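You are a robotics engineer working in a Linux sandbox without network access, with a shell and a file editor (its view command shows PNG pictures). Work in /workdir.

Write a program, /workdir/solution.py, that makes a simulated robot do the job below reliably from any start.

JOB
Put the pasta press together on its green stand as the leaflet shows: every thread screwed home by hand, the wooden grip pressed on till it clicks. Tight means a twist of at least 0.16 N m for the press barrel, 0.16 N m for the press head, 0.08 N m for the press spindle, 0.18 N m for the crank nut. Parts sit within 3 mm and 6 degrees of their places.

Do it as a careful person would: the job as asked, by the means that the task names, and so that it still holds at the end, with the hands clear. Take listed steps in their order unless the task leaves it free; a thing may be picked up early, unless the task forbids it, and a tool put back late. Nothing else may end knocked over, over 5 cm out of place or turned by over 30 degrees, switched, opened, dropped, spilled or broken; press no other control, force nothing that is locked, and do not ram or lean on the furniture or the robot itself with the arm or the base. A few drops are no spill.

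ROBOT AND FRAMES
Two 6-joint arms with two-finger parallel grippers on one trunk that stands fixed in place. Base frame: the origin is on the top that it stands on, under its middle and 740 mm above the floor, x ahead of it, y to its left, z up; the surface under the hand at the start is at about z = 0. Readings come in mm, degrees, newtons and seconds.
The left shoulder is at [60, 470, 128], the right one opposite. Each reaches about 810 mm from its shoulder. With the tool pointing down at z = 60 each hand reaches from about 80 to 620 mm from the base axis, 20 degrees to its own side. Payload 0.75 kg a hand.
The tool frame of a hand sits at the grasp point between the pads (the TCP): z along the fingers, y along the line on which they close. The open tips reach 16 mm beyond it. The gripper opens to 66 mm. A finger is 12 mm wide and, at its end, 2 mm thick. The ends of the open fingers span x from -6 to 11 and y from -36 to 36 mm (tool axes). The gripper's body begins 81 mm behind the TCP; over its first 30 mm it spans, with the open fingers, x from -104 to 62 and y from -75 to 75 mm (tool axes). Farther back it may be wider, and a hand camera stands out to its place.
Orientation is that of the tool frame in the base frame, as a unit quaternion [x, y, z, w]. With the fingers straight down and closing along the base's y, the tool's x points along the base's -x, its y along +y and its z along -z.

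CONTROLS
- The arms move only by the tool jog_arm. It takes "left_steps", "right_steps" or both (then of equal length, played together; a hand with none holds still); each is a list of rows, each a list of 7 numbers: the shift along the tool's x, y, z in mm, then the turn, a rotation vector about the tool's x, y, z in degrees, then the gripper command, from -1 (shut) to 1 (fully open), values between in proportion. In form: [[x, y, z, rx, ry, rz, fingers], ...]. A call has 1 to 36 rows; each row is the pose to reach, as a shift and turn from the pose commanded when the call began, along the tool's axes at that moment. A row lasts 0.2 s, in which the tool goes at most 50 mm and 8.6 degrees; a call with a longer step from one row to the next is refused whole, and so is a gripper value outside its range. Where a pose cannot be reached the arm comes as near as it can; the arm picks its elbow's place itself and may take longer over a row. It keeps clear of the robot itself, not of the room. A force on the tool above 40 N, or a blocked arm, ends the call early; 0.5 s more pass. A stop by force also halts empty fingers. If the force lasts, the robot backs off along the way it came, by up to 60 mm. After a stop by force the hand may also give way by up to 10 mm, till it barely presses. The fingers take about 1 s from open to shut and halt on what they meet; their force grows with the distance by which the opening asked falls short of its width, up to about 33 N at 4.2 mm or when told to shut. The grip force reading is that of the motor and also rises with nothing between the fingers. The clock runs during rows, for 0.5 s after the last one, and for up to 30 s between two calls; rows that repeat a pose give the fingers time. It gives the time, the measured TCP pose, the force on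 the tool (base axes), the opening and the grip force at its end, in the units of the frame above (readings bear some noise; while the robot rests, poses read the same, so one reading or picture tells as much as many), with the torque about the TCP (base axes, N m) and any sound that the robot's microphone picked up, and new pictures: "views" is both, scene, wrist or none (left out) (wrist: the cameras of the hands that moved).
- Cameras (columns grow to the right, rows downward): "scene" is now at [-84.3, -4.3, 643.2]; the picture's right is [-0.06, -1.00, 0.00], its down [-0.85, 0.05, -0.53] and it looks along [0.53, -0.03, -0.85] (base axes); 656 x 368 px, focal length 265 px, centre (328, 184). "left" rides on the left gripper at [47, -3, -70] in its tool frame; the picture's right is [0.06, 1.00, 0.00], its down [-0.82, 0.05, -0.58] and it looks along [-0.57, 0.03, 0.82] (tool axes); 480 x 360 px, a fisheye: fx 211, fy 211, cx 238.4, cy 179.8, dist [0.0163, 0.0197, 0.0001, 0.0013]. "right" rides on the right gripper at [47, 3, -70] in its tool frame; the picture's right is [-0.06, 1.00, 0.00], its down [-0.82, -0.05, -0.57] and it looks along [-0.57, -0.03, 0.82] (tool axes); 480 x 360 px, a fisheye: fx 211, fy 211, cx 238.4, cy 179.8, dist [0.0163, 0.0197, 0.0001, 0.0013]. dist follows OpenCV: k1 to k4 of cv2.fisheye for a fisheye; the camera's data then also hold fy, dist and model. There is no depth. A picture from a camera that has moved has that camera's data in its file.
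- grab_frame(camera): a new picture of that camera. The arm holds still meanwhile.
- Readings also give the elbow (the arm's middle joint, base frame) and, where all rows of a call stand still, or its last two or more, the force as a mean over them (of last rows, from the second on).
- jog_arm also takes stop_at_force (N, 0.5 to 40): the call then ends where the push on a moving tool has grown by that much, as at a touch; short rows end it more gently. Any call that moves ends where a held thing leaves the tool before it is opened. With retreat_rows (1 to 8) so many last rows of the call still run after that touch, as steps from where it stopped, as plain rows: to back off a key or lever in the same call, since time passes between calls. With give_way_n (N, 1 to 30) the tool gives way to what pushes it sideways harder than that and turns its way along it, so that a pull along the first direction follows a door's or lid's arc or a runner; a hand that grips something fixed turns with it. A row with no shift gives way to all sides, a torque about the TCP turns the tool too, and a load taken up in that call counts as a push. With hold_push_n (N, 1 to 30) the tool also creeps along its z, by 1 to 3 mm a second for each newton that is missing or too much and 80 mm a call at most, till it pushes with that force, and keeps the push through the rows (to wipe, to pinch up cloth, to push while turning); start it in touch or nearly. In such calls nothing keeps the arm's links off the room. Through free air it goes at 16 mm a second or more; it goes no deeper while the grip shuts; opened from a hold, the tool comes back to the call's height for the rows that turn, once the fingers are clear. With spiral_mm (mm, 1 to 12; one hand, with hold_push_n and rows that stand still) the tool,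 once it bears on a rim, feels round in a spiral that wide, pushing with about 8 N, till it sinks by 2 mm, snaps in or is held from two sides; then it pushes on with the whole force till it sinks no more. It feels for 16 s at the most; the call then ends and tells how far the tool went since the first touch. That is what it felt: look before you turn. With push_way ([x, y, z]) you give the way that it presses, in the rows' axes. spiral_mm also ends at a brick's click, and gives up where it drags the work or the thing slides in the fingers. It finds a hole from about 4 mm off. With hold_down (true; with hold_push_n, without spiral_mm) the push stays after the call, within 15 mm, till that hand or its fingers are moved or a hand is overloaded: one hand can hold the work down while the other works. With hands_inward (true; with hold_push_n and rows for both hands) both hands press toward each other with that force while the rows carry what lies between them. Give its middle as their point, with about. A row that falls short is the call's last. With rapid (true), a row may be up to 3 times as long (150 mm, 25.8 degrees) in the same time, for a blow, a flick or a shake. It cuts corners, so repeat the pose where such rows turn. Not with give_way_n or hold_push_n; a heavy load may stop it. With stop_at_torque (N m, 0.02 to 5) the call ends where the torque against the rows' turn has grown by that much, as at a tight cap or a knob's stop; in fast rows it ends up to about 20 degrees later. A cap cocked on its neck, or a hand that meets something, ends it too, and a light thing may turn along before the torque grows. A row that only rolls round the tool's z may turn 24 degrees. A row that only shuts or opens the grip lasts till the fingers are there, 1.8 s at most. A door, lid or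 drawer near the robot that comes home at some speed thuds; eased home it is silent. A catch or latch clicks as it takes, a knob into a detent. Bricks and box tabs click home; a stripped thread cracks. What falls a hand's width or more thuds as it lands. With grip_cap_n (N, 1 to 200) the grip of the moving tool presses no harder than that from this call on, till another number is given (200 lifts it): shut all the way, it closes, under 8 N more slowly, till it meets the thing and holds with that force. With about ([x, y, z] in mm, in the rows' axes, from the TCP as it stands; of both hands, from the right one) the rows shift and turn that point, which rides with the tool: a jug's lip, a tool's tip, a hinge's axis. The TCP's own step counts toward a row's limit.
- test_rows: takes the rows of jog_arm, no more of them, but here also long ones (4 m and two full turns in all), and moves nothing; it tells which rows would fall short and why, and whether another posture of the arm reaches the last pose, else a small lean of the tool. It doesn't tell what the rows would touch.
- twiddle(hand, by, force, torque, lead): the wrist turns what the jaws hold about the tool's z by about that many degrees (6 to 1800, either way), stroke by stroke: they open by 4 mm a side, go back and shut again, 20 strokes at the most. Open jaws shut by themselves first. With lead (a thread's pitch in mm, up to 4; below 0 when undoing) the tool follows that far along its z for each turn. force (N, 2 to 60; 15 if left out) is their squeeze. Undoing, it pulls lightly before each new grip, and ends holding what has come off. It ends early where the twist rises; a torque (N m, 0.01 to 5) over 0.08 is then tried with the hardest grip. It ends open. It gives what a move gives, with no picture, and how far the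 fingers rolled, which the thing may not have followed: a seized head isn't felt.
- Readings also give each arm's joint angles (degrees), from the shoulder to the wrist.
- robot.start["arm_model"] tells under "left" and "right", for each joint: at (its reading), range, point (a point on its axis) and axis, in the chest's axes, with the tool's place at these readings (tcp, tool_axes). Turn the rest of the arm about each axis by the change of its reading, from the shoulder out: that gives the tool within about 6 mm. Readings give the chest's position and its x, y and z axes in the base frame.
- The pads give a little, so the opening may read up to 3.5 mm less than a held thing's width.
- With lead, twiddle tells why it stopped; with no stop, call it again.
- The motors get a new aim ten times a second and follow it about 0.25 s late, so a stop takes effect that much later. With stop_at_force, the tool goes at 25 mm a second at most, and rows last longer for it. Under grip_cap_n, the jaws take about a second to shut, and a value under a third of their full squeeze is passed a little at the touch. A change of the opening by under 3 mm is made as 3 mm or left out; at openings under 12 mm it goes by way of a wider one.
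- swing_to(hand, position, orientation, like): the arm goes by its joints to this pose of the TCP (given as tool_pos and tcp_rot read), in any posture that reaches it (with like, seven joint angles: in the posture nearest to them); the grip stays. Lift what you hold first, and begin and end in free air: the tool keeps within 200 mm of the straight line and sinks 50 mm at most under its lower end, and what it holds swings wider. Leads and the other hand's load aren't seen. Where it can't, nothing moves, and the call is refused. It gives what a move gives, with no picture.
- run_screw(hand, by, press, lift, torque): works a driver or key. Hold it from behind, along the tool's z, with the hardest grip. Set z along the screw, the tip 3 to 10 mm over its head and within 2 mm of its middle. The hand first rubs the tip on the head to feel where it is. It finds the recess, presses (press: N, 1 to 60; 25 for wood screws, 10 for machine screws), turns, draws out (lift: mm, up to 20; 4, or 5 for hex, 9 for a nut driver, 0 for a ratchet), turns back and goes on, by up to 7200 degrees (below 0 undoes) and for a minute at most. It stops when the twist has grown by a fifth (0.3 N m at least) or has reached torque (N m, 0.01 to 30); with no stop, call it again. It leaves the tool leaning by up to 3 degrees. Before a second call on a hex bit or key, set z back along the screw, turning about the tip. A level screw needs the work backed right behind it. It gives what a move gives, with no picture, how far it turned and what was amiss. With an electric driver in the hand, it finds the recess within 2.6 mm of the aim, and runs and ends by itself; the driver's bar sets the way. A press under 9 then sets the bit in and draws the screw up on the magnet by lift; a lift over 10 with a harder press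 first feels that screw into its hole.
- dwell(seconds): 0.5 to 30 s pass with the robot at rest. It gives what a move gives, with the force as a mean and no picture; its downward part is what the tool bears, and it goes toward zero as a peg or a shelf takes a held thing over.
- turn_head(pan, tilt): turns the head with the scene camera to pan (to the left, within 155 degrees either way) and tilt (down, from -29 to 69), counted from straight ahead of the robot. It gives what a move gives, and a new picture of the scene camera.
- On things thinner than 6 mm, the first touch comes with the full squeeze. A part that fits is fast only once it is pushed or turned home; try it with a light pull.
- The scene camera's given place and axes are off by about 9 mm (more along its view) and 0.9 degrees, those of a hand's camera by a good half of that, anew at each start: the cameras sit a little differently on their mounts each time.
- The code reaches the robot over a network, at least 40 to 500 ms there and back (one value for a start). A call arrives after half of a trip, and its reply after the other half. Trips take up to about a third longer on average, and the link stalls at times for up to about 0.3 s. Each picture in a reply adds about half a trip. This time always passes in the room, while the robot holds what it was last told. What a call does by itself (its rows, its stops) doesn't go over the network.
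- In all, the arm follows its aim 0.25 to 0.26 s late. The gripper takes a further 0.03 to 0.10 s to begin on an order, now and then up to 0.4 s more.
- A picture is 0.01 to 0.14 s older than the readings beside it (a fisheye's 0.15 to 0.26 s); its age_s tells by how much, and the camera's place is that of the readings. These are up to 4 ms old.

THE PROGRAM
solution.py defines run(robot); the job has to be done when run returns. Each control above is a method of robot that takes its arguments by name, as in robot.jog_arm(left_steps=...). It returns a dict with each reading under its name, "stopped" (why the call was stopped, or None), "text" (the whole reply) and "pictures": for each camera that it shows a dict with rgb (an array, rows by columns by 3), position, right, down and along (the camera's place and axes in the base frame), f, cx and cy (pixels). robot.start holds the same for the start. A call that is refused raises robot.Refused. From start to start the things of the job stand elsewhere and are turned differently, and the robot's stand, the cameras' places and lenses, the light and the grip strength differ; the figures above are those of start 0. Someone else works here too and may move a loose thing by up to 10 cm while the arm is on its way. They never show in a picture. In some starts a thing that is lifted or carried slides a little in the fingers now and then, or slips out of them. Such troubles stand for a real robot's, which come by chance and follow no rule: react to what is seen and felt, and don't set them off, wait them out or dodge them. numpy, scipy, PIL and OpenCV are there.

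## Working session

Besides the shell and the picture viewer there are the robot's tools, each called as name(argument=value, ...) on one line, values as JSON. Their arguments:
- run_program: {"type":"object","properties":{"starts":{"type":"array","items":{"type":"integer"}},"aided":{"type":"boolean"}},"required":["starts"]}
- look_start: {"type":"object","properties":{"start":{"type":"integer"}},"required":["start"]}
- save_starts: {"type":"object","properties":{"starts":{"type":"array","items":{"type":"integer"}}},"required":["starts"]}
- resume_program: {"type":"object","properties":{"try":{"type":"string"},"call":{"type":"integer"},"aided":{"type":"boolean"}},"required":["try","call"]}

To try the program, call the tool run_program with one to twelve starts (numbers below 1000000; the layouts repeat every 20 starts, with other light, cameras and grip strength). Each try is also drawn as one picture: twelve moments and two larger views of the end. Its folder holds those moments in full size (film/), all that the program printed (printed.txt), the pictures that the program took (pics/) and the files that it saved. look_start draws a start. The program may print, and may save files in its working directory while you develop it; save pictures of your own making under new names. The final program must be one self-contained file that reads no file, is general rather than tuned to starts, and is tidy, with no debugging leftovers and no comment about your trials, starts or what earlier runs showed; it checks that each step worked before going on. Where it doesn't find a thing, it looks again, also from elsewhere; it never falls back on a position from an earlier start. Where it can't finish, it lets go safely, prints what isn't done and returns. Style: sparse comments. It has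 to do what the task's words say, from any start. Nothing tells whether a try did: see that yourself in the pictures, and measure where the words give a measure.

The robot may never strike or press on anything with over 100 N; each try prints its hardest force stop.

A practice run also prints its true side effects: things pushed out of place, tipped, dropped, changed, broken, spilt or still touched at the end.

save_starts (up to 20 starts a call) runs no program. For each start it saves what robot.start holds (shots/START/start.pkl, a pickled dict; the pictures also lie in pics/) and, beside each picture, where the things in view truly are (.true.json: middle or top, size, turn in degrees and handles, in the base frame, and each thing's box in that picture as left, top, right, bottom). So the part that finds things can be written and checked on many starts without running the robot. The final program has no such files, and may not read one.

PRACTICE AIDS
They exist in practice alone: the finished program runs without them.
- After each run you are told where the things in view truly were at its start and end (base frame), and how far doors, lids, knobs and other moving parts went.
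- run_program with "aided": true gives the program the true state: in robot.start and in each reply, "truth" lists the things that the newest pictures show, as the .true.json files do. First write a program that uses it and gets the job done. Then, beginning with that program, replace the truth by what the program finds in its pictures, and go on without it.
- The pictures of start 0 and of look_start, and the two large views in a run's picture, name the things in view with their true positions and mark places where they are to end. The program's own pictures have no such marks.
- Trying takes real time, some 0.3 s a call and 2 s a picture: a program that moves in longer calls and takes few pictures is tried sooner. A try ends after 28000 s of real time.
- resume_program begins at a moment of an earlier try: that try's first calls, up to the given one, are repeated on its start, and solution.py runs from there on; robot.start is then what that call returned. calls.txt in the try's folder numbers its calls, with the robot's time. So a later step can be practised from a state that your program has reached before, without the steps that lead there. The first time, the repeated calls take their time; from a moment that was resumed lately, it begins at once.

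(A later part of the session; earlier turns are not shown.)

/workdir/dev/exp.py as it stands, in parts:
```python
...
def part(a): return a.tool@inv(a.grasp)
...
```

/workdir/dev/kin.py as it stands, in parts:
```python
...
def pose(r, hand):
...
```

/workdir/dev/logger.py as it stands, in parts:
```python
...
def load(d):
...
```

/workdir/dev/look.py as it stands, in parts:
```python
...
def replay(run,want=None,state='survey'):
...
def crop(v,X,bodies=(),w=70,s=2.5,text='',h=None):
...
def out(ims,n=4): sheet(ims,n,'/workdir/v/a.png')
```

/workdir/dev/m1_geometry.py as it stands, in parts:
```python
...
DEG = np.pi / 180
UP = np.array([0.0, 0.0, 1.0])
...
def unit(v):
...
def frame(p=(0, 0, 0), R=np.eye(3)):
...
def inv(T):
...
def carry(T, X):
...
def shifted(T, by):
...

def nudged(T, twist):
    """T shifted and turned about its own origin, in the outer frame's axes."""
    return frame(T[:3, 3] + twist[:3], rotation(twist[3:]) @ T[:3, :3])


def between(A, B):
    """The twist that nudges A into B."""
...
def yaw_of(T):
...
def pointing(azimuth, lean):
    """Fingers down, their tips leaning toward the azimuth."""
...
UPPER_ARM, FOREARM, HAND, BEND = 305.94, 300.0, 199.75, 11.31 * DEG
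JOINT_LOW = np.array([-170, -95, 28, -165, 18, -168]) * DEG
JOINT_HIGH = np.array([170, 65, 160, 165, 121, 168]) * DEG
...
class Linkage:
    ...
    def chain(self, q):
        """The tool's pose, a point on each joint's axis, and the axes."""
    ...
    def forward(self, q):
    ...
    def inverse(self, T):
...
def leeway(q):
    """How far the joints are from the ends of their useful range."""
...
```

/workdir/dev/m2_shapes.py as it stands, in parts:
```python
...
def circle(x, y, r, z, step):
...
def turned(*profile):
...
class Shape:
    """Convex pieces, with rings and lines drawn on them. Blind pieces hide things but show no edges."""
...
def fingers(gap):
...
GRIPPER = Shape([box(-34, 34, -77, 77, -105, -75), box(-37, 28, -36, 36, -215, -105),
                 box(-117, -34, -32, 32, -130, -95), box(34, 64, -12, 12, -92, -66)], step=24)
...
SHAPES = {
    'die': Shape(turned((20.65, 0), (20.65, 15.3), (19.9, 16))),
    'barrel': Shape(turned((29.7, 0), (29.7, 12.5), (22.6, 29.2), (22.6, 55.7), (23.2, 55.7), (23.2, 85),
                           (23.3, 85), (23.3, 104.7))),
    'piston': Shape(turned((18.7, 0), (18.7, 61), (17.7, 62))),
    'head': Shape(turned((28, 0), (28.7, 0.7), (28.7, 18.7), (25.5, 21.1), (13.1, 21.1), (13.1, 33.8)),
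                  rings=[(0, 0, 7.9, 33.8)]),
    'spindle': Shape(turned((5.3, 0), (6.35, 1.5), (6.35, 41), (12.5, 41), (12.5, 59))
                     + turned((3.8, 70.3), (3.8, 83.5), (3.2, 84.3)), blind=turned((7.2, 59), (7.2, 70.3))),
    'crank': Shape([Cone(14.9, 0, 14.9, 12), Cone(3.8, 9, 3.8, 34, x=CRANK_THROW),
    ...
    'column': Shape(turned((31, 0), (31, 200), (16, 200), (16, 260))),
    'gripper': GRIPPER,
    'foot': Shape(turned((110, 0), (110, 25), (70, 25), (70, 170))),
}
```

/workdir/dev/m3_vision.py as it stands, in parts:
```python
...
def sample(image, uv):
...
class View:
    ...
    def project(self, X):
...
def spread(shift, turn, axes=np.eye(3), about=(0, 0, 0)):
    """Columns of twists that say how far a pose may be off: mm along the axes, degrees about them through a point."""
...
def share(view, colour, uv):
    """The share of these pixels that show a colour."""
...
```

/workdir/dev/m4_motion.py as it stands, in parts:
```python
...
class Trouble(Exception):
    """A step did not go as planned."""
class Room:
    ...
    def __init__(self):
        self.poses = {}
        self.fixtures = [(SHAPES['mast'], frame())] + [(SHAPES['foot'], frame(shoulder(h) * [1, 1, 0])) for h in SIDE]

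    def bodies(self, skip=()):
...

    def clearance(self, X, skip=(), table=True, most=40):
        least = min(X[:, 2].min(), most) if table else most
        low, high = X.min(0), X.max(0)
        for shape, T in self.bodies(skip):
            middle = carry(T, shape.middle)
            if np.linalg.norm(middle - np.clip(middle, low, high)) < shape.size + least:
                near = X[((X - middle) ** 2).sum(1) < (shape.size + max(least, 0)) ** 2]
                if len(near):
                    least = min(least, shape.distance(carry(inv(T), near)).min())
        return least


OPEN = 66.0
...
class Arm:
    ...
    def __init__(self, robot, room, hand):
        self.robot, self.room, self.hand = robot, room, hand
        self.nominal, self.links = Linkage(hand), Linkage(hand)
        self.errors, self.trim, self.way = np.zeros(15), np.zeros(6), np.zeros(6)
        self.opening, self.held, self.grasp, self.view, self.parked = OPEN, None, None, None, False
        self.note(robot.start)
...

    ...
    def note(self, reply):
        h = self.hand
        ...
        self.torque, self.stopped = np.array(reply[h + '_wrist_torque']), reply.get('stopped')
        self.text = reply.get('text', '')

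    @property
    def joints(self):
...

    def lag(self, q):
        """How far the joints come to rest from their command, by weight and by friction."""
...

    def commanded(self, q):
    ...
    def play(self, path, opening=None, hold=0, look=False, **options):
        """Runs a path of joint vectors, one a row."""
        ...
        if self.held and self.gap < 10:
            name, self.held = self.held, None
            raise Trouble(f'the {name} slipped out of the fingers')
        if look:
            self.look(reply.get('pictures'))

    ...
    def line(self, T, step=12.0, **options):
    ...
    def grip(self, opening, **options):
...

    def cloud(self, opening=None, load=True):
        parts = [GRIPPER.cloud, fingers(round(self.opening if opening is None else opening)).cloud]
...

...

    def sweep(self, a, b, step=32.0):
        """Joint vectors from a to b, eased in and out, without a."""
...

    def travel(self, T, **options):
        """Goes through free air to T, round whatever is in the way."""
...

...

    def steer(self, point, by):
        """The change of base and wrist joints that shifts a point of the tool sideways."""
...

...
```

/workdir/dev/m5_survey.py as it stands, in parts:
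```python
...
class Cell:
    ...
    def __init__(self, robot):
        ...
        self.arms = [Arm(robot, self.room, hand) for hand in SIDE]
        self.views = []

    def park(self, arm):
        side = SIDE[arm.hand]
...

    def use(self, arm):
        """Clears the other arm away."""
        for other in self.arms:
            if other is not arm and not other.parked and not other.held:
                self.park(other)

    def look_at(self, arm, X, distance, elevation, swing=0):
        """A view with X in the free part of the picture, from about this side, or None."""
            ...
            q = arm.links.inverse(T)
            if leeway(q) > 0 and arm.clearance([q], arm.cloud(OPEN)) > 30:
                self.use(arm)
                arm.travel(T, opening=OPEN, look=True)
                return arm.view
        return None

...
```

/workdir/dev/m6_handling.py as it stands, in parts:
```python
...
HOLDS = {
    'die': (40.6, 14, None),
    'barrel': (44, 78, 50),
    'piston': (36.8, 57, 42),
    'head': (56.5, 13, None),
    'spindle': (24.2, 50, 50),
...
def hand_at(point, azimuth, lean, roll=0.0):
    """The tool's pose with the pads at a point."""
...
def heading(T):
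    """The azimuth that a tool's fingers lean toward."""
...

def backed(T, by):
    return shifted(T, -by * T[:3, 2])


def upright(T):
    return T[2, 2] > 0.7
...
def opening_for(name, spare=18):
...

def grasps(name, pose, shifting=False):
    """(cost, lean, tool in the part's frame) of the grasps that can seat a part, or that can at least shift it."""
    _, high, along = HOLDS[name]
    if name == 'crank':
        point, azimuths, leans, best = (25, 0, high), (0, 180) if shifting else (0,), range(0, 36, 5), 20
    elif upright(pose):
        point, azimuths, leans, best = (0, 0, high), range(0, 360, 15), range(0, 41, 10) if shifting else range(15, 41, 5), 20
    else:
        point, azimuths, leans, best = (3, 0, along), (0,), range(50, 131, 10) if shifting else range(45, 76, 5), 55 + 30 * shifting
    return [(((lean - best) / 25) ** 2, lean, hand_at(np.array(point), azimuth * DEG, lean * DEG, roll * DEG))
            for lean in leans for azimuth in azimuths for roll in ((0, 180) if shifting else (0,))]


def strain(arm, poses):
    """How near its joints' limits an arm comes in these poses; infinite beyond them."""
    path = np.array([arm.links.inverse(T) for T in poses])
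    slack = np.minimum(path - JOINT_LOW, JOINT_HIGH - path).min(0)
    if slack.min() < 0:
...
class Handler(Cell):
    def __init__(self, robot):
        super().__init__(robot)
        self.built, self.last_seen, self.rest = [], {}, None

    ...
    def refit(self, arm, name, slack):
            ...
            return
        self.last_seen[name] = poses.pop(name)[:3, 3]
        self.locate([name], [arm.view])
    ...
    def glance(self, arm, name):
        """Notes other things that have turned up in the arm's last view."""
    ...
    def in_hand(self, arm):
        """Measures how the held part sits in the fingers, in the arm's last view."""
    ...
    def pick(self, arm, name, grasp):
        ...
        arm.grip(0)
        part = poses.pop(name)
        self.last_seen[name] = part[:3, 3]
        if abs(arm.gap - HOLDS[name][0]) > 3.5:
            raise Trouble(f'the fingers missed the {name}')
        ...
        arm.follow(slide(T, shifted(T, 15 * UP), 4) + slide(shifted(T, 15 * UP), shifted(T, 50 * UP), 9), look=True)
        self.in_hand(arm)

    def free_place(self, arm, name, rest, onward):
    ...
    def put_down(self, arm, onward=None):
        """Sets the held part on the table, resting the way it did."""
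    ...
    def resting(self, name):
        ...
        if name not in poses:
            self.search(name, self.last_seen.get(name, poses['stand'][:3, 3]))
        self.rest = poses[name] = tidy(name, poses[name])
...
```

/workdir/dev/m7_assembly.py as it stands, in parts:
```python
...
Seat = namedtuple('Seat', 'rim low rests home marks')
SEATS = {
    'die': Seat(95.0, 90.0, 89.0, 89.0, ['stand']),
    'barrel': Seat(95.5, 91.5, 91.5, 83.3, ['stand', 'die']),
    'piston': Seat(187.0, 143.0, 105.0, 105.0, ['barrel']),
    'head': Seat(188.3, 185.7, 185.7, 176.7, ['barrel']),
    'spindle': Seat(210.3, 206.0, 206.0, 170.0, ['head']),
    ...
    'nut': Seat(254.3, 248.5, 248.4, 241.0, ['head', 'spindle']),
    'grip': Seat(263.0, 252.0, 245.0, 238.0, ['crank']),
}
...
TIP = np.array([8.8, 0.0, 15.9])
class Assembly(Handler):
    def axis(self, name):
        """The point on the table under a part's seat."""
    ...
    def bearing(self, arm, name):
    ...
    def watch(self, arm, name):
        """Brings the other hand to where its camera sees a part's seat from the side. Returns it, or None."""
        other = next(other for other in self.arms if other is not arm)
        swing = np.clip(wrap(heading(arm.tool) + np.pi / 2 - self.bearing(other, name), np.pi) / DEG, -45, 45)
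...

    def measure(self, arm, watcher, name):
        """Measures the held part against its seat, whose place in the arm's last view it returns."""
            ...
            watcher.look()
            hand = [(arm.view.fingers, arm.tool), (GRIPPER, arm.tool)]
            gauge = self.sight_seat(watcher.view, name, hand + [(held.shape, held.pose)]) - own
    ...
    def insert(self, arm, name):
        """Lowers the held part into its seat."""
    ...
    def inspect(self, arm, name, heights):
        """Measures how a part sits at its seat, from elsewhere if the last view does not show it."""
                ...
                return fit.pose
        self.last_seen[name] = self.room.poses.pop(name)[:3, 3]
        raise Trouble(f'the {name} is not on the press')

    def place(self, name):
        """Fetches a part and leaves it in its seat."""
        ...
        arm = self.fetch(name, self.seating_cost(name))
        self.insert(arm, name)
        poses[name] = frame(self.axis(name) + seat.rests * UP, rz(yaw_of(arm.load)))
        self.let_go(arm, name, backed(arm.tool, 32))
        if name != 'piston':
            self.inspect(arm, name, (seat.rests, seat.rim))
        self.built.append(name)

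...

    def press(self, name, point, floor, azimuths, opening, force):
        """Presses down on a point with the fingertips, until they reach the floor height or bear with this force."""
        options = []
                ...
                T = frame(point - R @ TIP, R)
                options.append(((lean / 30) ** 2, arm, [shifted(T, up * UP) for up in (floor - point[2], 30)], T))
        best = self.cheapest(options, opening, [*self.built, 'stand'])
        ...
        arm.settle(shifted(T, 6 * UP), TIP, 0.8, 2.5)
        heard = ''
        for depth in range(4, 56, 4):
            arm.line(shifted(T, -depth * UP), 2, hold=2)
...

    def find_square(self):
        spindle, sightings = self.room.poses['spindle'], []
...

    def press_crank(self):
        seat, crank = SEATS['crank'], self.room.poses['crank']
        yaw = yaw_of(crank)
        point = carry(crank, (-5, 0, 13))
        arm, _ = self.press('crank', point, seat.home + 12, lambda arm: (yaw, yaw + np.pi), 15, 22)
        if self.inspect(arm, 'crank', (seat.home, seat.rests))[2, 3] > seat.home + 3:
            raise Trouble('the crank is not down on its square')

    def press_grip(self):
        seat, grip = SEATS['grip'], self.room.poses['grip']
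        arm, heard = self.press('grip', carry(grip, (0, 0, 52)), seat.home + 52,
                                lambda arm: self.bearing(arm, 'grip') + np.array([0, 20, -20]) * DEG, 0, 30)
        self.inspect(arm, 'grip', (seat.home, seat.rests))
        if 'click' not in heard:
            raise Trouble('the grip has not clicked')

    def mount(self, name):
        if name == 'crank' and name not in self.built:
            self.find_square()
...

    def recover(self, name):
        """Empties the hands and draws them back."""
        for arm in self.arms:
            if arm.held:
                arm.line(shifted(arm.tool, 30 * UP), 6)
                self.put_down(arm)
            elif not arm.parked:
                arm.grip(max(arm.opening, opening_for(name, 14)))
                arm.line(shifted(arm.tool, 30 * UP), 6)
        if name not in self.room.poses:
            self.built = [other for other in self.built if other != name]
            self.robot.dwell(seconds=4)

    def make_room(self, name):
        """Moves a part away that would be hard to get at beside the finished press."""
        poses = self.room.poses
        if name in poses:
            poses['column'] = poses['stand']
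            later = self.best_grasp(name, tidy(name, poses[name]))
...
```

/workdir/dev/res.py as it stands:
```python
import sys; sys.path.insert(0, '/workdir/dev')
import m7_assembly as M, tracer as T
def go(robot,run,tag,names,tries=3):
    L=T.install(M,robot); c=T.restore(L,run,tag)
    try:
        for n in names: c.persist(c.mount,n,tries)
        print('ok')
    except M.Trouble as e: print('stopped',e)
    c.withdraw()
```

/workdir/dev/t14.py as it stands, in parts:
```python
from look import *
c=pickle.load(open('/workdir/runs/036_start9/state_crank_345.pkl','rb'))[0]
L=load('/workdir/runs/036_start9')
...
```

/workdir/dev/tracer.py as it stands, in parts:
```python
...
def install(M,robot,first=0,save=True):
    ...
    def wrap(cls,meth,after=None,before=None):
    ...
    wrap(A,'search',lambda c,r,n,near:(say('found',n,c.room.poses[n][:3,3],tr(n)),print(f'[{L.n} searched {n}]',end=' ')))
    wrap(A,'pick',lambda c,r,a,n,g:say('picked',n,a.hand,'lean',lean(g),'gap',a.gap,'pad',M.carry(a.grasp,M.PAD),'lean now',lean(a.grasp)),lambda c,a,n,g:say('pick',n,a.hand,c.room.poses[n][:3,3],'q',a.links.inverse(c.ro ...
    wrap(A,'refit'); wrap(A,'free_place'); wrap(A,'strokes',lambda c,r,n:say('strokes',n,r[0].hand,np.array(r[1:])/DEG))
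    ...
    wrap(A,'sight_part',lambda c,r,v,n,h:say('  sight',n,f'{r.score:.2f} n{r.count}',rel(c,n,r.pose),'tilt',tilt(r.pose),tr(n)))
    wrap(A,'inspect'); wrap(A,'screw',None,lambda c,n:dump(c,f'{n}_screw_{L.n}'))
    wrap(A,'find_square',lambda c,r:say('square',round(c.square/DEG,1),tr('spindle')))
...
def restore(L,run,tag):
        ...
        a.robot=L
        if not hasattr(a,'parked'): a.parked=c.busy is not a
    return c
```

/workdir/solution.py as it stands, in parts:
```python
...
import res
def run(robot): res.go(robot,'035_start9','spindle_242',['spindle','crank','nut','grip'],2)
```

```bash
cd /workdir/dev; cat > t15.py <<'E'
from look import *
c,V=replay('036_start9',[268,270,345,346,347,348,349],'crank')
ax=c.axis('spindle'); ims=[]
new=Shape(turned((5.6, 0), (6.6, 1.5), (6.6, 40), (12.5, 40), (12.5, 57.3),(11.6,58.2))+ turned((3.8, 70.3), (3.8, 83.5), (3.2, 84.3)), blind=turned((7.2, 58.2), (7.2, 70.3)))
for n,v in V.items():
    z=206 if n<300 else 170
    h=Fit(v,SHAPES['head'],c.room.poses['head'],spread(1.2,0),[(SHAPES['spindle'],frame(ax+z*UP))]+c.room.bodies(['head','spindle']))
    d=h.pose[:3,3]-c.room.poses['head'][:3,3]
    T=frame(ax+d+z*UP); o=[(v.fingers,v.tool),(SHAPES['head'],h.pose)]
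    print(n,v.arm.hand,round(h.score,2),d,[(round(f.score,2),(f.pose[:3,3]-T[:3,3]).round(1).tolist()) for S in (SHAPES['spindle'],new) for f in [Fit(v,S,T,spread((.3,.3,2),0),o[1:])]])
    if n in (270,346,348): ims.append(crop(v,carry(T,(0,0,50)),[(new,T,o),h],55,4.2,str(n),85))
out(ims,3)
E
python3 t15.py
```

```text
268 right 0.87 [-0.7 -0.3 -0.4] [(np.float64(0.62), [-0.1, -0.1, 0.1]), (np.float64(0.61), [-0.0, 0.0, 0.2])]
270 left 0.95 [ 0.6  1.8 -1.4] [(np.float64(0.77), [-0.1, 0.1, -0.3]), (np.float64(0.79), [-0.1, 0.0, 0.6])]
345 left 0.93 [ 0.1  0.1 -1.3] [(np.float64(0.81), [-0.1, 0.0, 0.6]), (np.float64(0.85), [-0.1, 0.0, 0.9])]
346 left 0.87 [ 0.1 -0.1 -2. ] [(np.float64(0.85), [0.1, 0.1, 0.4]), (np.float64(0.89), [0.2, 0.0, 0.7])]
347 left 0.86 [ 0.7  0.5 -1.4] [(np.float64(0.87), [-0.1, 0.0, 0.2]), (np.float64(0.92), [-0.1, -0.0, 0.5])]
348 left 0.86 [ 0.5  0.2 -1.6] [(np.float64(0.87), [-0.1, -0.0, 0.4]), (np.float64(0.91), [-0.1, -0.1, 0.9])]
349 left 0.92 [ 0.1  0.5 -1.4] [(np.float64(0.86), [-0.0, 0.0, 0.6]), (np.float64(0.89), [0.0, 0.0, 0.9])]
```

View /workdir/v/a.png

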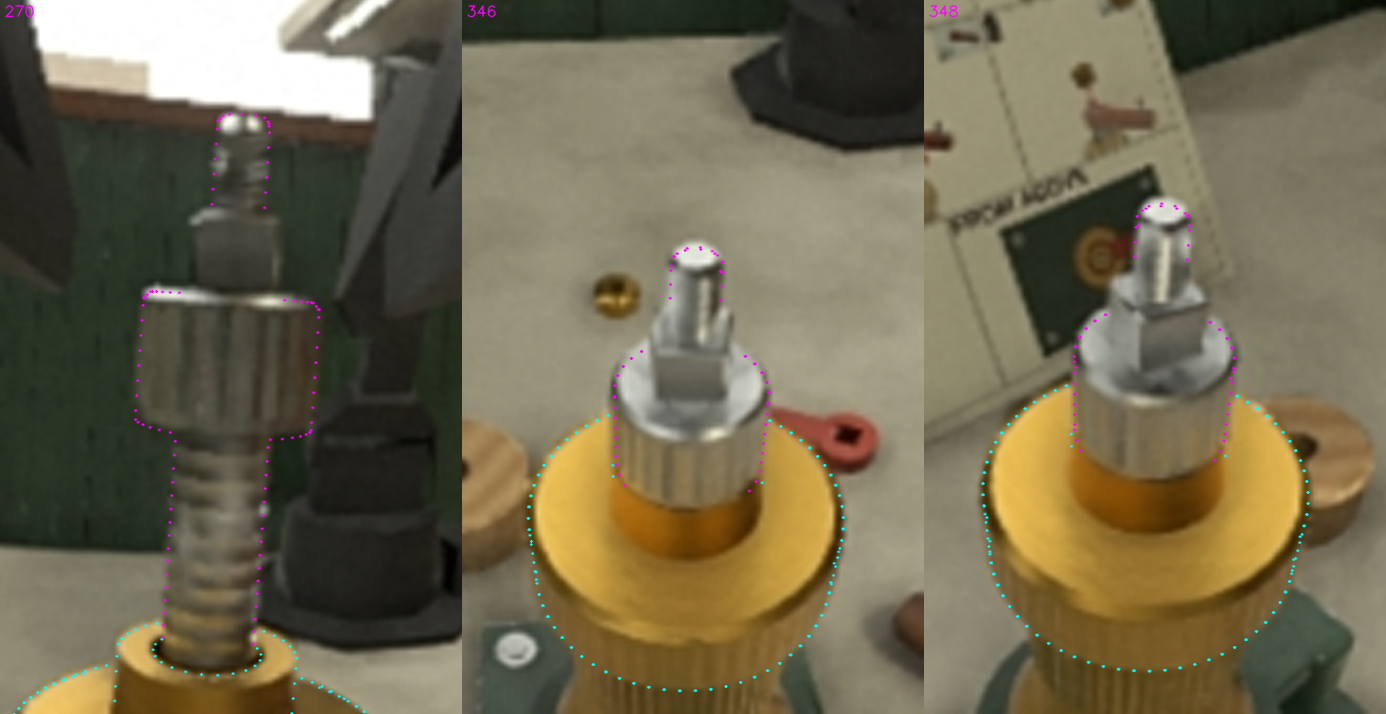

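```bash
cd /workdir/dev; cat > ed.py <<'E'
def sub(f,a,b,n=1):
    f='/workdir/dev/'+f; s=open(f).read(); assert s.count(a)>=1,(f,a); open(f,'w').write(s.replace(a,b) if n==0 else s.replace(a,b,n))
def cut(f,a,b,new):
    f='/workdir/dev/'+f; s=open(f).read(); i=s.index(a); j=s.index(b,i) if b else len(s); open(f,'w').write(s[:i]+new+s[j:])
E
python3 - <<'E'
from ed import *
sub('m2_shapes.py',"""    'gripper': GRIPPER,
""","""    'forearm': Shape(turned((38, 0), (38, FOREARM)), step=60),
""")
sub('m2_shapes.py',"""turned((5.3, 0), (6.35, 1.5), (6.35, 41), (12.5, 41), (12.5, 59))
                     + turned((3.8, 70.3), (3.8, 83.5), (3.2, 84.3)), blind=turned((7.2, 59), (7.2, 70.3))),""",
"""turned((5.6, 0), (6.6, 1.5), (6.6, 40.4), (12.5, 40.4), (12.5, 57.8), (11.6, 58.7))
                     + turned((3.8, 70.3), (3.8, 83.8), (3.2, 84.6)), blind=turned((7.2, 58.7), (7.2, 70.3))),""")
sub('m1_geometry.py','''def nudged(''','''def backed(T, by):
    return shifted(T, -by * T[:3, 2])


def nudged(''')
cut('m6_handling.py','def backed(','def upright(','')
sub('m4_motion.py',"self.poses = {}","self.poses, self.last_seen = {}, {}")
sub('m4_motion.py',"def clearance(self, X, skip=(), table=True, most=40):","def clearance(self, X, skip=(), table=True, most=40, extra=()):")
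sub('m4_motion.py',"for shape, T in self.bodies(skip):","for shape, T in [*self.bodies(skip), *extra]:")
sub('m4_motion.py',"""    def clearance(self, X""","""    def forget(self, name):
        self.last_seen[name] = self.poses.pop(name)[:3, 3]

    def clearance(self, X""")
sub('m4_motion.py',"self.robot, self.room, self.hand = robot, room, hand","self.robot, self.room, self.hand, self.other = robot, room, hand, None")
sub('m4_motion.py',"""    def lag(self, q):""","""    def bodies(self, load=True):
        tool, at, _ = self.links.chain(self.joints)
        x, y, z = unit(at[4] - at[2])
        forearm = frame(at[2], pointing(np.arctan2(y, x), np.arccos(-z)))
        own = [(GRIPPER, tool), (fingers(round(self.gap)), tool), (SHAPES['forearm'], forearm)]
        return own + [(SHAPES[self.held], self.load)] if self.held and load else own

    def lag(self, q):""")
sub('m4_motion.py',"""            name, self.held = self.held, None
""","""            name, self.held = self.held, None
            self.room.last_seen[name] = self.tool[:3, 3]
""")
cut('m4_motion.py',"    def cloud(","    def sweep(",'''    def cloud(self, opening=None):
        parts = [GRIPPER.cloud, fingers(round(self.opening if opening is None else opening)).cloud]
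        if self.held:
            parts.append(carry(inv(self.grasp), SHAPES[self.held].cloud))
        return np.vstack(parts)

    def clearance(self, path, cloud, extra=()):
        """The least distance of hand and forearm from the room's things along a path of joint vectors."""
        chains = [self.links.chain(q) for q in path]
        hand = np.vstack([carry(T, cloud) for T, _, _ in chains])
        links = np.vstack([np.linspace(at[2], at[4], 8) for _, at, _ in chains])
        return min(self.room.clearance(hand, extra=extra), self.room.clearance(links, most=78, extra=extra) - 38)

''')
cut('m4_motion.py',"    def travel(","    def steer(",'''    def route(self, T):
        """A path of joint vectors to T, round whatever is in the way, or None."""
        start, goal, cloud, other = self.aim, self.links.inverse(T), self.cloud(), self.other.bodies()
        ends = [(self.links.forward(q)[:3, 3], self.clearance([q], cloud, other)) for q in (start, goal)]

        def free(q):
            at = self.links.forward(q)[:3, 3]
            need = min(20, *(room - 1 + 0.25 * np.linalg.norm(at - end) for end, room in ends))
            return self.clearance([q], cloud, other) >= need

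        def aside(q, up, back=0):
            pose = backed(shifted(self.links.forward(q), up * UP), back)
            return np.clip(self.links.inverse(pose), JOINT_LOW, JOINT_HIGH)

        def detours():
            yield []
            for by in (50, 100, 170):
                yield [aside((start + goal) / 2, by)]
                yield [aside(goal, 0, by)]
                yield [aside(start, 0, by)]
                yield [aside(start, by), aside(goal, by)]
            rng = np.random.default_rng(0)
            for _ in range(150):
                yield [np.clip(aside(q, *rng.uniform(0, (200, 120))) + rng.normal(0, 0.2, 6) * [1, 0.7, 0.7, 1, 1, 1],
                               JOINT_LOW, JOINT_HIGH) for q in (start, goal)]

        for stops in detours():
            legs = list(zip([start] + stops, stops + [goal]))
            if all(free(q) for a, b in legs for q in self.sweep(a, b, 22)):
                return [q for a, b in legs for q in self.sweep(a, b)]
        return None

    def travel(self, T, **options):
        path = self.route(T)
        if path is None:
            raise Trouble(f'the {self.hand} arm has no free way')
        self.trim, self.parked = np.zeros(6), False
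        self.play(path, **options)
        if self.stopped or np.linalg.norm(between(self.tool, T)[:3]) > 25:
            raise Trouble(f'the {self.hand} arm was stopped on its way')
        self.aim = self.joints
        self.command = self.commanded(self.aim)

''')
sub('m5_survey.py',"""        self.views = []
""","""        self.views = []
        self.arms[0].other, self.arms[1].other = self.arms[::-1]
""")
cut('m5_survey.py',"    def use(","    def look_at(",'''    def use(self, arm):
        """Clears the other arm away, unless it holds something."""
        if not arm.other.parked and not arm.other.held:
            self.park(arm.other)

''')
sub('m5_survey.py',"""            if leeway(q) > 0 and arm.clearance([q], arm.cloud(OPEN)) > 30:
                self.use(arm)
                arm.travel(T, opening=OPEN, look=True)
                return arm.view
""","""            if leeway(q) > 0 and arm.clearance([q], arm.cloud(OPEN), arm.other.bodies() if arm.other.held else ()) > 30:
                self.use(arm)
                if arm.route(T):
                    arm.travel(T, opening=OPEN, look=True)
                    return arm.view
""")
sub('m6_handling.py',"self.built, self.last_seen, self.rest = [], {}, None","self.built, self.rest = [], None")
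sub('m6_handling.py',"self.last_seen[name] = poses.pop(name)[:3, 3]","self.room.forget(name)")
sub('m6_handling.py',"""        part = poses.pop(name)
        self.last_seen[name] = part[:3, 3]
""","""        part = poses[name]
        self.room.forget(name)
""")
sub('m6_handling.py',"self.last_seen.get(","self.room.last_seen.get(")
sub('m6_handling.py',"""            self.in_hand(arm)
            self.glance(arm, name)""","""            with suppress(Trouble):
                self.in_hand(arm)
            self.glance(arm, name)""")
sub('m7_assembly.py',"self.last_seen[name] = self.room.poses.pop(name)[:3, 3]","self.room.forget(name)")
cut('m7_assembly.py',"        other = next(other","    def measure(",'''        swing = np.clip(wrap(heading(arm.tool) + np.pi / 2 - self.bearing(arm.other, name), np.pi) / DEG, -45, 45)
        return self.look_at(arm.other, self.axis(name) + SEATS[name].rim * UP, 160, 22, swing) and arm.other

''')
sub('m7_assembly.py',"hand = [(arm.view.fingers, arm.tool), (GRIPPER, arm.tool)]","hand = arm.bodies(load=False)")
cut('m7_assembly.py',"    def recover(","    def make_room(",'''    def recover(self, name):
        """Empties the hands and draws them back."""
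        for arm in sorted(self.arms, key=lambda arm: bool(arm.held)):
            for _ in range(3):
                with suppress(Trouble):
                    if arm.held:
                        arm.line(shifted(arm.tool, 30 * UP), 6)
                        self.use(arm)
                        self.put_down(arm)
                    elif not arm.parked:
                        arm.grip(max(arm.opening, opening_for(name, 14)))
                        arm.line(backed(arm.tool, 30), 6)
                    break
        if name not in self.room.poses:
            self.built = [other for other in self.built if other != name]
            self.robot.dwell(seconds=4)

''')
sub('tracer.py',"""        if not hasattr(a,'parked'): a.parked=c.busy is not a
""","""        if not hasattr(a,'parked'): a.parked=c.busy is not a
    c.arms[0].other,c.arms[1].other=c.arms[::-1]
    if not hasattr(c.room,'last_seen'): c.room.last_seen={}
""")
E
python3 -c "import m7_assembly"; sed -i "s/'035_start9','spindle_242',\['spindle','crank','nut','grip'\],2/'036_start9','crank_345',['crank','nut','grip'],4/" ../solution.py; cat ../solution.py
```

```text
import sys; sys.path.insert(0, '/workdir/dev')
import res
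def run(robot): res.go(robot,'036_start9','crank_345',['crank','nut','grip'],4)
```

resume_program(try="036_start9", call=345, aided=true)

```text
start 9: the program ran to its end; ended at 1346 s after 284 calls; force stops 0; side effects: none; picture: runs/037_start9/film.png
truly, at the start (base frame, mm): spaghetti die middle [413.0, 121.0, 8.0], turned -66.0 degrees; blue piston middle [327.0, 252.0, 31.0], turned 19.0 degrees; press crank middle [224.0, -106.0, 17.0], turned -31.0 degrees; press barrel middle [398.0, 354.0, 27.0], turned -122.0 degrees; press head middle [180.0, 298.0, 17.0], turned -81.0 degrees; press spindle middle [146.0, 122.0, 13.0], turned -136.0 degrees; crank nut middle [288.0, -214.0, 7.0], turned 107.0 degrees; wooden crank grip middle [185.0, 32.0, 12.0], turned 124.0 degrees; spindle holder middle [370.0, -70.0, 16.0], turned -90.0 degrees; pasta press leaflet middle [582.0, 53.0, 133.0], turned -87.0 degrees
truly, at the end (base frame, mm): press crank middle [294.0, 44.0, 246.0], turned -100.0 degrees; press barrel middle [300.0, 80.0, 136.0], turned 8.0 degrees; press head middle [300.0, 80.0, 194.0], turned 24.0 degrees; press spindle middle [300.0, 80.0, 212.0], turned -99.0 degrees; crank nut middle [300.0, 80.0, 248.0], turned -163.0 degrees; wooden crank grip middle [287.0, 5.0, 267.0], turned 98.0 degrees
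[nut hung] [568 press_grip: the grip has not clicked] [587 press_grip: the grip has not clicked] [605 press_grip: the grip has not clicked] [625 press_grip: the grip has not clicked] stopped the grip has not clicked
```

```bash
cd /workdir; grep -v -E "stroke |seat \[|confirm" runs/037_start9/trace.txt | cut -c1-175 | head -75; grep "stroke " runs/037_start9/trace.txt | cut -c1-110 | tail -6
```

```text
345 790s MOUNT crank
349 802s square -7.8 true [300.0, 80.0, 212.0] y-98 t0
349 802s pick crank left [192.8 -89.3   0.3] q [ 80.2  46.   60.7 -17.1  60.9  55.4]
355 815s   in hand crank 0.94 n190 s0.5 pad [24.9 -0.1  9. ] lean 19 foot [-109.8 -165.5   44.8] tilt 0.1 F [ 0.5 -2.2 -4.5] true [222.0, -105.0, 62.0] y-32 t1
355 815s picked crank left lean 20 gap 17.5 pad [24.9 -0.1  9. ] lean now 19
356 820s   in hand crank 0.94 n191 s0.4 pad [25.  -0.1  8.9] lean 19 foot [  2.8  -0.6 261.4] tilt 0.8 F [ 4.5 -6.1  1.7] true [298.0, 42.0, 279.0] y-98 t2
358 822s   in hand crank 0.93 n190 s0.2 pad [25.1 -0.1  8.9] lean 19 foot [  0.6   1.7 254.4] tilt 0.7 F [ 4.3 -5.6  0.5] true [295.0, 45.0, 272.0] y-98 t1
366 828s   lowered 8 [ 0.1 -0.   1.4]
367 830s   in hand crank 0.94 n185 s0.3 pad [25.  -0.1  9.1] lean 19 foot [ -0.    0.6 235. ] tilt 0.4 F [ 4.2 -5.9  0.9] true [295.0, 44.0, 253.0] y-98 t1
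367 830s  sunk True head -98 aim z 233.7
367 830s inserted crank [ -0.    0.6 235. ] q [ 55.4  13.4  69.6  12.2  82.4 -42.6]
369 833s   sight crank 0.92 n147 [  0.7   0.3 229.2] tilt 3.7 true [296.0, 43.0, 244.0] y-98 t6
372 839s   push tip [300.8  83.4 241.8] F [ 3.3 -5.5  4.1]
373 840s   push tip [300.9  84.1 241. ] F [ 3.1 -4.2  5.7]
374 842s   push tip [300.9  84.5 240.5] F [ 2.4 -3.9  8. ]
375 843s   push tip [301.1  84.4 240.6] F [ 1.9 -2.4 10.4]
376 846s pressed
376 846s   sight crank 0.95 n128 [  0.7  -0.2 228.1] tilt 3.4 true [295.0, 43.0, 244.0] y-98 t4
376 846s DONE crank true [295.0, 43.0, 244.0] y-98 t4
376 846s MOUNT nut
376 846s pick nut right [ 288.2 -216.9   -0.2] q [ 61.6  26.  102.8 -23.7  79.2 146.9]
383 863s   in hand nut 0.96 n114 s0.3 pad [-0.2  0.6 12.1] lean 35 foot [ -14.7 -293.9   46.2] tilt 0.9 F [ 0.7  0.5 -3.4] true [287.0, -215.0, 53.0] y107 t1
383 863s picked nut right lean 35 gap 24.8 pad [-0.2  0.6 12.1] lean now 35
386 877s   in hand nut 0.94 n115 s0.6 pad [-0.1  0.4 11.9] lean 34 foot [ -2.8  -0.2 274.7] tilt 0.6 F [-0.1 -1.3  0.1] true [298.0, 82.0, 280.0] y-108 t0
387 877s   side 0.91 n54 s1.3 foot [ -1.9   2.1 272.6] tilt 0.5 pad [-0.7  1.9 13.9] lean 35
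390 879s   in hand nut 0.90 n115 s1.8 pad [-0.1  0.5 12. ] lean 33 foot [ -1.   -3.3 269.8] tilt 1.3 F [ 1.   1.9 -1. ] true [300.0, 78.0, 276.0] y-107 t1
391 879s   side 0.94 n54 s1.7 foot [ -0.2  -2.1 268.5] tilt 1.4 pad [-0.6  0.4 13.3] lean 36
400 886s   lowered 8 [0.2 0.2 1.4]
401 888s   in hand nut 0.93 n116 s1.3 pad [-0.2  0.5 12.1] lean 34 foot [ -1.   -1.5 253. ] tilt 1.2 F [2.1 4.  0. ] true [300.0, 80.0, 259.0] y-107 t1
402 888s   side 0.96 n63 s1.1 foot [ -0.    1.1 252. ] tilt 0.1 pad [-0.8  2.5 13.1] lean 35
402 888s  sunk False head 66 aim z 248.2
403 896s   in hand nut 0.98 n101 s0.7 pad [-0.9  3.1 12.7] lean 36 foot [ -0.4  -1.2 249.3] tilt 0.7 F [1.4 3.  1.2] true [300.0, 80.0, 256.0] y-92 t1
404 896s   side 0.91 n67 s0.9 foot [  0.5   0.8 248.4] tilt 1.4 pad [-1.3  4.9 13.6] lean 36
404 896s  sunk True head 67 aim z 246.6
404 896s inserted nut [  0.3   0.2 248.4] q [65.8 25.7 52.2  1.  67.  -0.7]
406 899s   sight nut 0.94 n122 [ -0.2  -1.1 249. ] tilt 0.3 true [300.0, 80.0, 255.0] y-91 t0
406 899s strokes nut left [  20.     1.3 -118.7]
505 1135s   sight nut 0.87 n64 [  0.5   0.  240.5] tilt 0.1 true [300.0, 80.0, 248.0] y-163 t0
505 1135s DONE nut true [300.0, 80.0, 248.0] y-163 t0
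505 1135s MOUNT grip
505 1135s pick grip left [171.1  51.8   8.1] q [74.7 26.9 93.2 -2.5 53.8 20.1]
511 1151s   in hand grip 0.99 n101 s2.1 pad [ 4.3 -0.  37.8] lean 95 foot [-119.    49.9   62.2] tilt 88.9 F [ 0.  -0.5 -2.8] true [186.0, 32.0, 61.0] y106 t84
511 1151s picked grip left lean 90 gap 23.1 pad [ 4.3 -0.  37.8] lean now 95
512 1153s   in hand grip 0.99 n103 s0.7 pad [ 4.5 -0.  38. ] lean 97 foot [-122.1   63.9   59.5] tilt 85.8 F [ 1.6 -5.3 -0.8] true [170.0, 42.0, 59.0] y86 t79
517 1161s put down [172.2  27.8  62.4]
517 1161s pick grip left [169.6  64.4   8.1] q [77.6 46.  62.1 -3.3 95.3 -8. ]
526 1172s   settle 6 [-0.7 -0.6  1.3] 1.0 1.5
528 1176s   in hand grip 0.92 n91 s1.0 pad [ 5.5 -0.  38.3] lean 60 foot [-119.7   60.2   55.3] tilt 83.5 F [ 0.3 -1.  -2.4] true [174.0, 38.0, 58.0] y16 t84
528 1176s picked grip left lean 60 gap 23.1 pad [ 5.5 -0.  38.3] lean now 60
531 1192s   in hand grip 0.86 n106 s2.7 pad [ 8.8  0.1 45.6] lean 54 foot [  1.5  -1.3 279.2] tilt 6.2 F [-0.3 -0.5  1.3] true [290.0, 4.0, 304.0] y98 t1
532 1192s   side 0.91 n65 s3.1 foot [  2.   -1.7 277.8] tilt 1.0 pad [ 4.9  0.3 47.8] lean 61
534 1193s   in hand grip 0.82 n102 s1.7 pad [ 6.1  0.1 45.9] lean 59 foot [ -2.3   2.6 279.6] tilt 1.7 F [ 2.2 -4.7  2.9] true [287.0, 7.0, 306.0] y98 t0
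535 1193s   side 0.86 n66 s1.6 foot [ -0.8   0.9 279.4] tilt 0.5 pad [ 2.9  0.4 46.3] lean 61
545 1201s   lowered 10 [-0.4 -0.2  0.6]
546 1203s   in hand grip 0.78 n100 s1.3 pad [ 4.7  0.1 46.2] lean 61 foot [ -1.9   0.8 254.4] tilt 0.1 F [-0.1  0.6  2.3] true [288.0, 5.0, 281.0] y98 t1
547 1203s   side 0.93 n69 s0.7 foot [ -0.1  -0.5 253.7] tilt 0.1 pad [ 3.8  0.3 47. ] lean 61
547 1203s  sunk True head -49 aim z 253.9
548 1205s inserted grip [ -1.4   0.1 248.2] q [ 71.5  -1.6  97.8 -40.1  30.8  47.4]
550 1207s   sight grip 0.86 n92 [ -1.2   0.5 242.2] tilt 0.3 true [288.0, 5.0, 268.0] y98 t0
555 1220s   push tip [289.7   3.4 294.1] F [ 3.9 -6.9  5.8]
556 1222s   push tip [289.7   3.5 293.8] F [ 3.1 -6.   7.5]
557 1223s   push tip [289.7   3.6 293.7] F [ 3.1 -5.9  9.3]
558 1225s   push tip [289.7   4.4 293.5] F [ 2.7 -5.4 10.3]
559 1226s   push tip [289.6   4.5 293.2] F [ 1.8 -4.4 12.2]
560 1228s   text heard: snap
560 1228s   push tip [290.    3.5 292.6] F [ 2.8 -5.2 14.1]
561 1229s   push tip [290.    3.5 292.6] F [ 2.6 -5.2 15.7]
562 1230s   push tip [289.9   3.5 292.6] F [ 2.3 -5.5 17.5]
563 1232s   push tip [289.9   3.5 292.5] F [ 2.5 -5.  19.6]
564 1234s   push tip [289.9   3.3 292.4] F [ 2.3 -4.8 22.7]
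565 1235s   push tip [290.    3.  292.3] F [ 2.2 -5.3 25.6]
566 1237s   push tip [289.9   3.  292.4] F [ 2.2 -5.3 28.6]
567 1238s   push tip [290.    2.9 292.4] F [ 2.2 -4.3 31.4]
568 1242s pressed
568 1242s   sight grip 0.96 n94 [ -1.1   0.6 241.2] tilt 0.3 true [288.0, 5.0, 267.0] y98 t0
477 1084s   stroke -118 pad [301.2  79.  252.9] Tz 0.09 F [-4.   3.7 -0.3] gap 24.8 
481 1095s   stroke -119 pad [301.4  79.2 252.6] Tz 0.1 F [-3.5  2.9  0.1] gap 23.4 
485 1106s   stroke -119 pad [301.3  78.7 252.1] Tz 0.0 F [-0.4  1.   1.7] gap 24.5 
492 1118s   stroke -90 pad [301.5  79.6 252.4] Tz -0.22 F [ 0.8 -1.1  5.1] gap 23.4 stopped in row 16 (left ha
498 1126s   stroke -5 pad [301.8  78.8 250.4] Tz -0.19 F [ 0.8 -0.1 -4.5] gap 23.4 stopped in row 3 (left hand
503 1132s   stroke -27 pad [301.   79.2 251.4] Tz 0.27 F [ 1.9 -7.   4.3] gap 24.8 
```

```bash
cd /workdir/dev; cat > t16.py <<'E'
from look import *
c,V=replay('035_start9',range(163,168))
ims=[crop(v,c.axis('piston')+180*UP,[],90,2.3,str(n)) for n,v in V.items()][:1]
im=cv2.imread('/workdir/runs/037_start9/film.png')[...,::-1]; print(im.shape)
h=im.shape[0]; big=im[int(h*.6):]; big=cv2.resize(big,None,fx=1000/big.shape[1],fy=1000/big.shape[1],interpolation=cv2.INTER_AREA)
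H=max(big.shape[0],ims[0].shape[0]); cv2.imwrite('/workdir/v/a.png',np.hstack([np.pad(i,((0,H-i.shape[0]),(0,0),(0,0))) for i in (ims[0],big)])[...,::-1])
E
python3 t16.py; python3 - <<'E'
import sys; sys.path.insert(0,'/workdir/dev')
from logger import load
for n,kw,r,t in load('/workdir/runs/037_start9'):
    if kw['n']==560: print({k:v for k,v in r.items() if k in('heard','sound','sounds','stopped')}, list(r))
E
```

```text
(1000, 1280, 3)
{'stopped': None, 'heard': 'snap'} ['stopped', 'text', 't', 'left_tool_pos', 'left_tcp_rot', 'left_contact_force', 'left_mean force', 'left_wrist_torque', 'left_finger_gap', 'left_grip_force', 'left_joint angles', 'left_elbow', 'right_tool_pos', 'right_tcp_rot', 'right_contact_force', 'right_mean force', 'right_wrist_torque', 'right_finger_gap', 'right_grip_force', 'right_joint angles', 'right_elbow', "left joints allow a turn about the tool's z of", 'chest position', 'chest axes', 'head pan, tilt', 'heard', 'truth', 'pictures']
```

View /workdir/v/a.png

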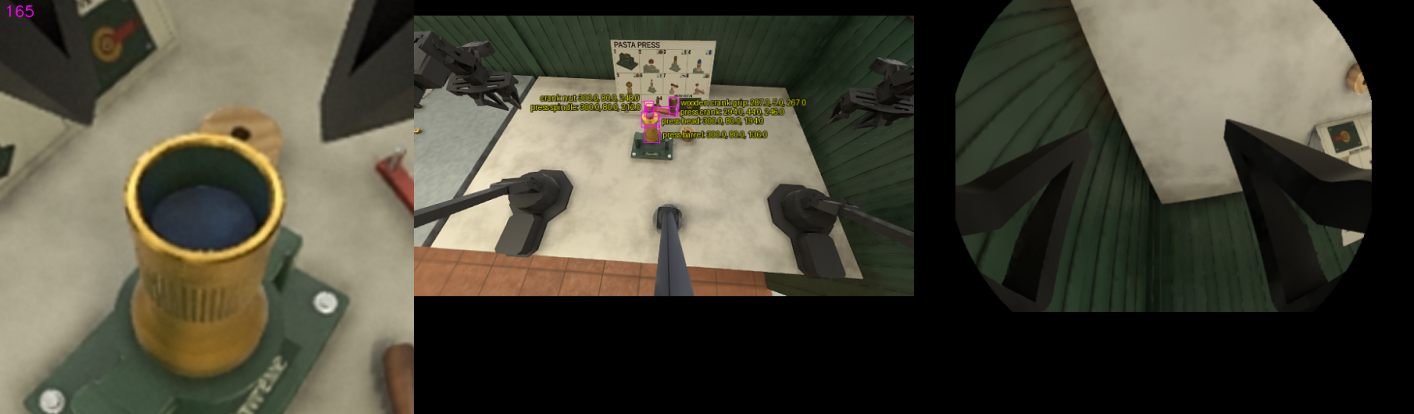

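```bash
cd /workdir/dev; python3 - <<'E'
from ed import *
sub('m4_motion.py',"""self.text = reply.get('text', '')
""","""self.text = reply.get('text', '')
        self.room.heard += f" {reply.get('heard') or ''}"
""")
sub('m4_motion.py',"self.poses, self.last_seen = {}, {}","self.poses, self.last_seen, self.heard = {}, {}, ''")
sub('m7_assembly.py',"'grip': Seat(263.0, 252.0, 245.0, 238.0, ['crank'])","'grip': Seat(263.0, 250.0, 242.3, 241.2, ['crank'])")
cut('m7_assembly.py',"        heard = ''\n","    def find_square(",'''        for depth in range(4, 84, 4):
            arm.line(shifted(T, -depth * UP), 2, hold=2)
            if arm.stopped or arm.force[2] > force or done(carry(arm.tool, TIP)[2], arm.force[2]):
                break
        arm.line(shifted(T, 35 * UP), 6, look=True)
        return arm

''')
sub('m7_assembly.py','''def press(self, name, point, floor, azimuths, opening, force):
        """Presses down on a point with the fingertips, until they reach the floor height or bear with this force."""''',
'''def press(self, name, point, azimuths, opening, force, done):
        """Presses down on a point with the fingertips, harder and harder, until done(height, force) or up to a force."""''')
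sub('m7_assembly.py',"for up in (floor - point[2], 30)]","for up in (-5, 30)]")
cut('m7_assembly.py',"    def press_crank(","    def mount(",'''    def press_crank(self):
        seat, crank = SEATS['crank'], self.room.poses['crank']
        yaw = yaw_of(crank)
        arm = self.press('crank', carry(crank, (-5, 0, 13)), lambda arm: (yaw, yaw + np.pi), 15, 24,
                         lambda height, force: height < seat.home + 13.5 and force > 8)
        if self.inspect(arm, 'crank', (seat.home, seat.rests))[2, 3] > seat.home + 3:
            raise Trouble('the crank is not down on its square')

    def press_grip(self):
        def clicked(*_):
            return 'snap' in self.room.heard or 'click' in self.room.heard

        seat, top = SEATS['grip'], carry(self.room.poses['grip'], (0, 0, 52))
        arm = self.press('grip', top, lambda arm: self.bearing(arm, 'grip') + np.array([0, 20, -20]) * DEG, 0, 35, clicked)
        if self.inspect(arm, 'grip', (seat.home, seat.low))[2, 3] > seat.home + 3 or not clicked():
            raise Trouble('the grip has not clicked home')

''')
sub('m7_assembly.py',"""        self.insert(arm, name)
""","""        self.room.heard = ''
        self.insert(arm, name)
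""")
sub('m7_assembly.py',"""        if name != 'piston':
            self.inspect(arm, name, (seat.rests, seat.rim))
""","""        if name == 'piston':
            self.inspect_piston(arm)
        else:
            self.inspect(arm, name, (seat.rests, seat.rim))
""")
sub('m7_assembly.py',"""    def place(self, name):""","""    def inspect_piston(self, arm):
        \"\"\"Looks for the piston's blue top down in the barrel.\"\"\"
        mouth = self.axis('piston') + SEATS['piston'].rim * UP
        for swing in (None, 30, -30):
            view = arm.view if swing is None else self.look_at(arm, mouth, 150, 70, swing)
            if view:
                inner, rim = (view.project(circle(*mouth[:2], radius, mouth[2], 4)[0]) for radius in (5, 21.5))
                red, _, blue = sample(view.rgb, inner).mean((0, 1)) if inner.ndim > 2 else sample(view.rgb, inner).mean(0)
                if blue > 1.15 * red and share(view, 'blue', rim) < 0.15:
                    return
        self.room.forget('piston')
        raise Trouble('the piston is not down in the barrel')

    def place(self, name):""")
sub('m7_assembly.py',"sample(view.rgb, inner).mean((0, 1)) if inner.ndim > 2 else sample(view.rgb, inner).mean(0)","sample(view.rgb, inner).mean(0)")
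cut('m6_handling.py',"def grasps(","def strain(",'''def grasps(name, pose, shifting=False):
    """(cost, lean, tool in the part's frame) of the grasps that can seat a part, or that can at least shift it."""
    _, high, along = HOLDS[name]
    if name == 'crank':
        holds = [(0, (25, 0, high), azimuth) for azimuth in ((0, 180) if shifting else (0,))]
        leans, best = range(0, 36, 5), 20
    elif upright(pose):
        holds = [(0, (0, 0, high), azimuth) for azimuth in range(0, 360, 15)]
        leans, best = range(0, 41, 10) if shifting else range(15, 41, 5), 20
    else:
        holds = [(0, (3, 0, along), 0)] + [(1.5, (0, 0, along), azimuth) for azimuth in (-15, 15) if shifting]
        leans, best = (range(40, 141, 10), 85) if shifting else (range(45, 76, 5), 55)
    return [(cost + ((lean - best) / 25) ** 2, lean, hand_at(np.array(point), azimuth * DEG, lean * DEG, roll * DEG))
            for lean in leans for cost, point, azimuth in holds for roll in ((0, 180) if shifting else (0,))]


''')
sub('tracer.py',"""    if not hasattr(c.room,'last_seen'): c.room.last_seen={}
""","""    if not hasattr(c.room,'last_seen'): c.room.last_seen={}
    if not hasattr(c.room,'heard'): c.room.heard=''
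""")
sub('tracer.py',"wrap(A,'inspect');","wrap(A,'inspect'); wrap(A,'inspect_piston');")
sub('tracer.py',"'gap',a.gap,'pad'","'gap',a.gap,'force',L.last[a.hand+'_grip_force'],'pad'")
E
python3 - <<'E'
from look import *
c,V=replay('035_start9',[165]); a=c.arms[0]; a.view=V[165]; c.inspect_piston(a); print('ok')
v=V[165]; m=c.axis('piston')+187*UP; print(sample(v.rgb,v.project(circle(*m[:2],5,m[2],4)[0])).mean(0))
E
cp full.py ../solution.py
```

```text
Traceback (most recent call last):
  File "<stdin>", line 2, in <module>
  File "/workdir/dev/look.py", line 12, in replay
    for a in c.arms: a.note(r)
                     ~~~~~~^^^
  File "/workdir/dev/m4_motion.py", line 75, in note
    self.room.heard += f" {reply.get('heard') or ''}"
    ^^^^^^^^^^^^^^^
AttributeError: 'Room' object has no attribute 'heard'
```

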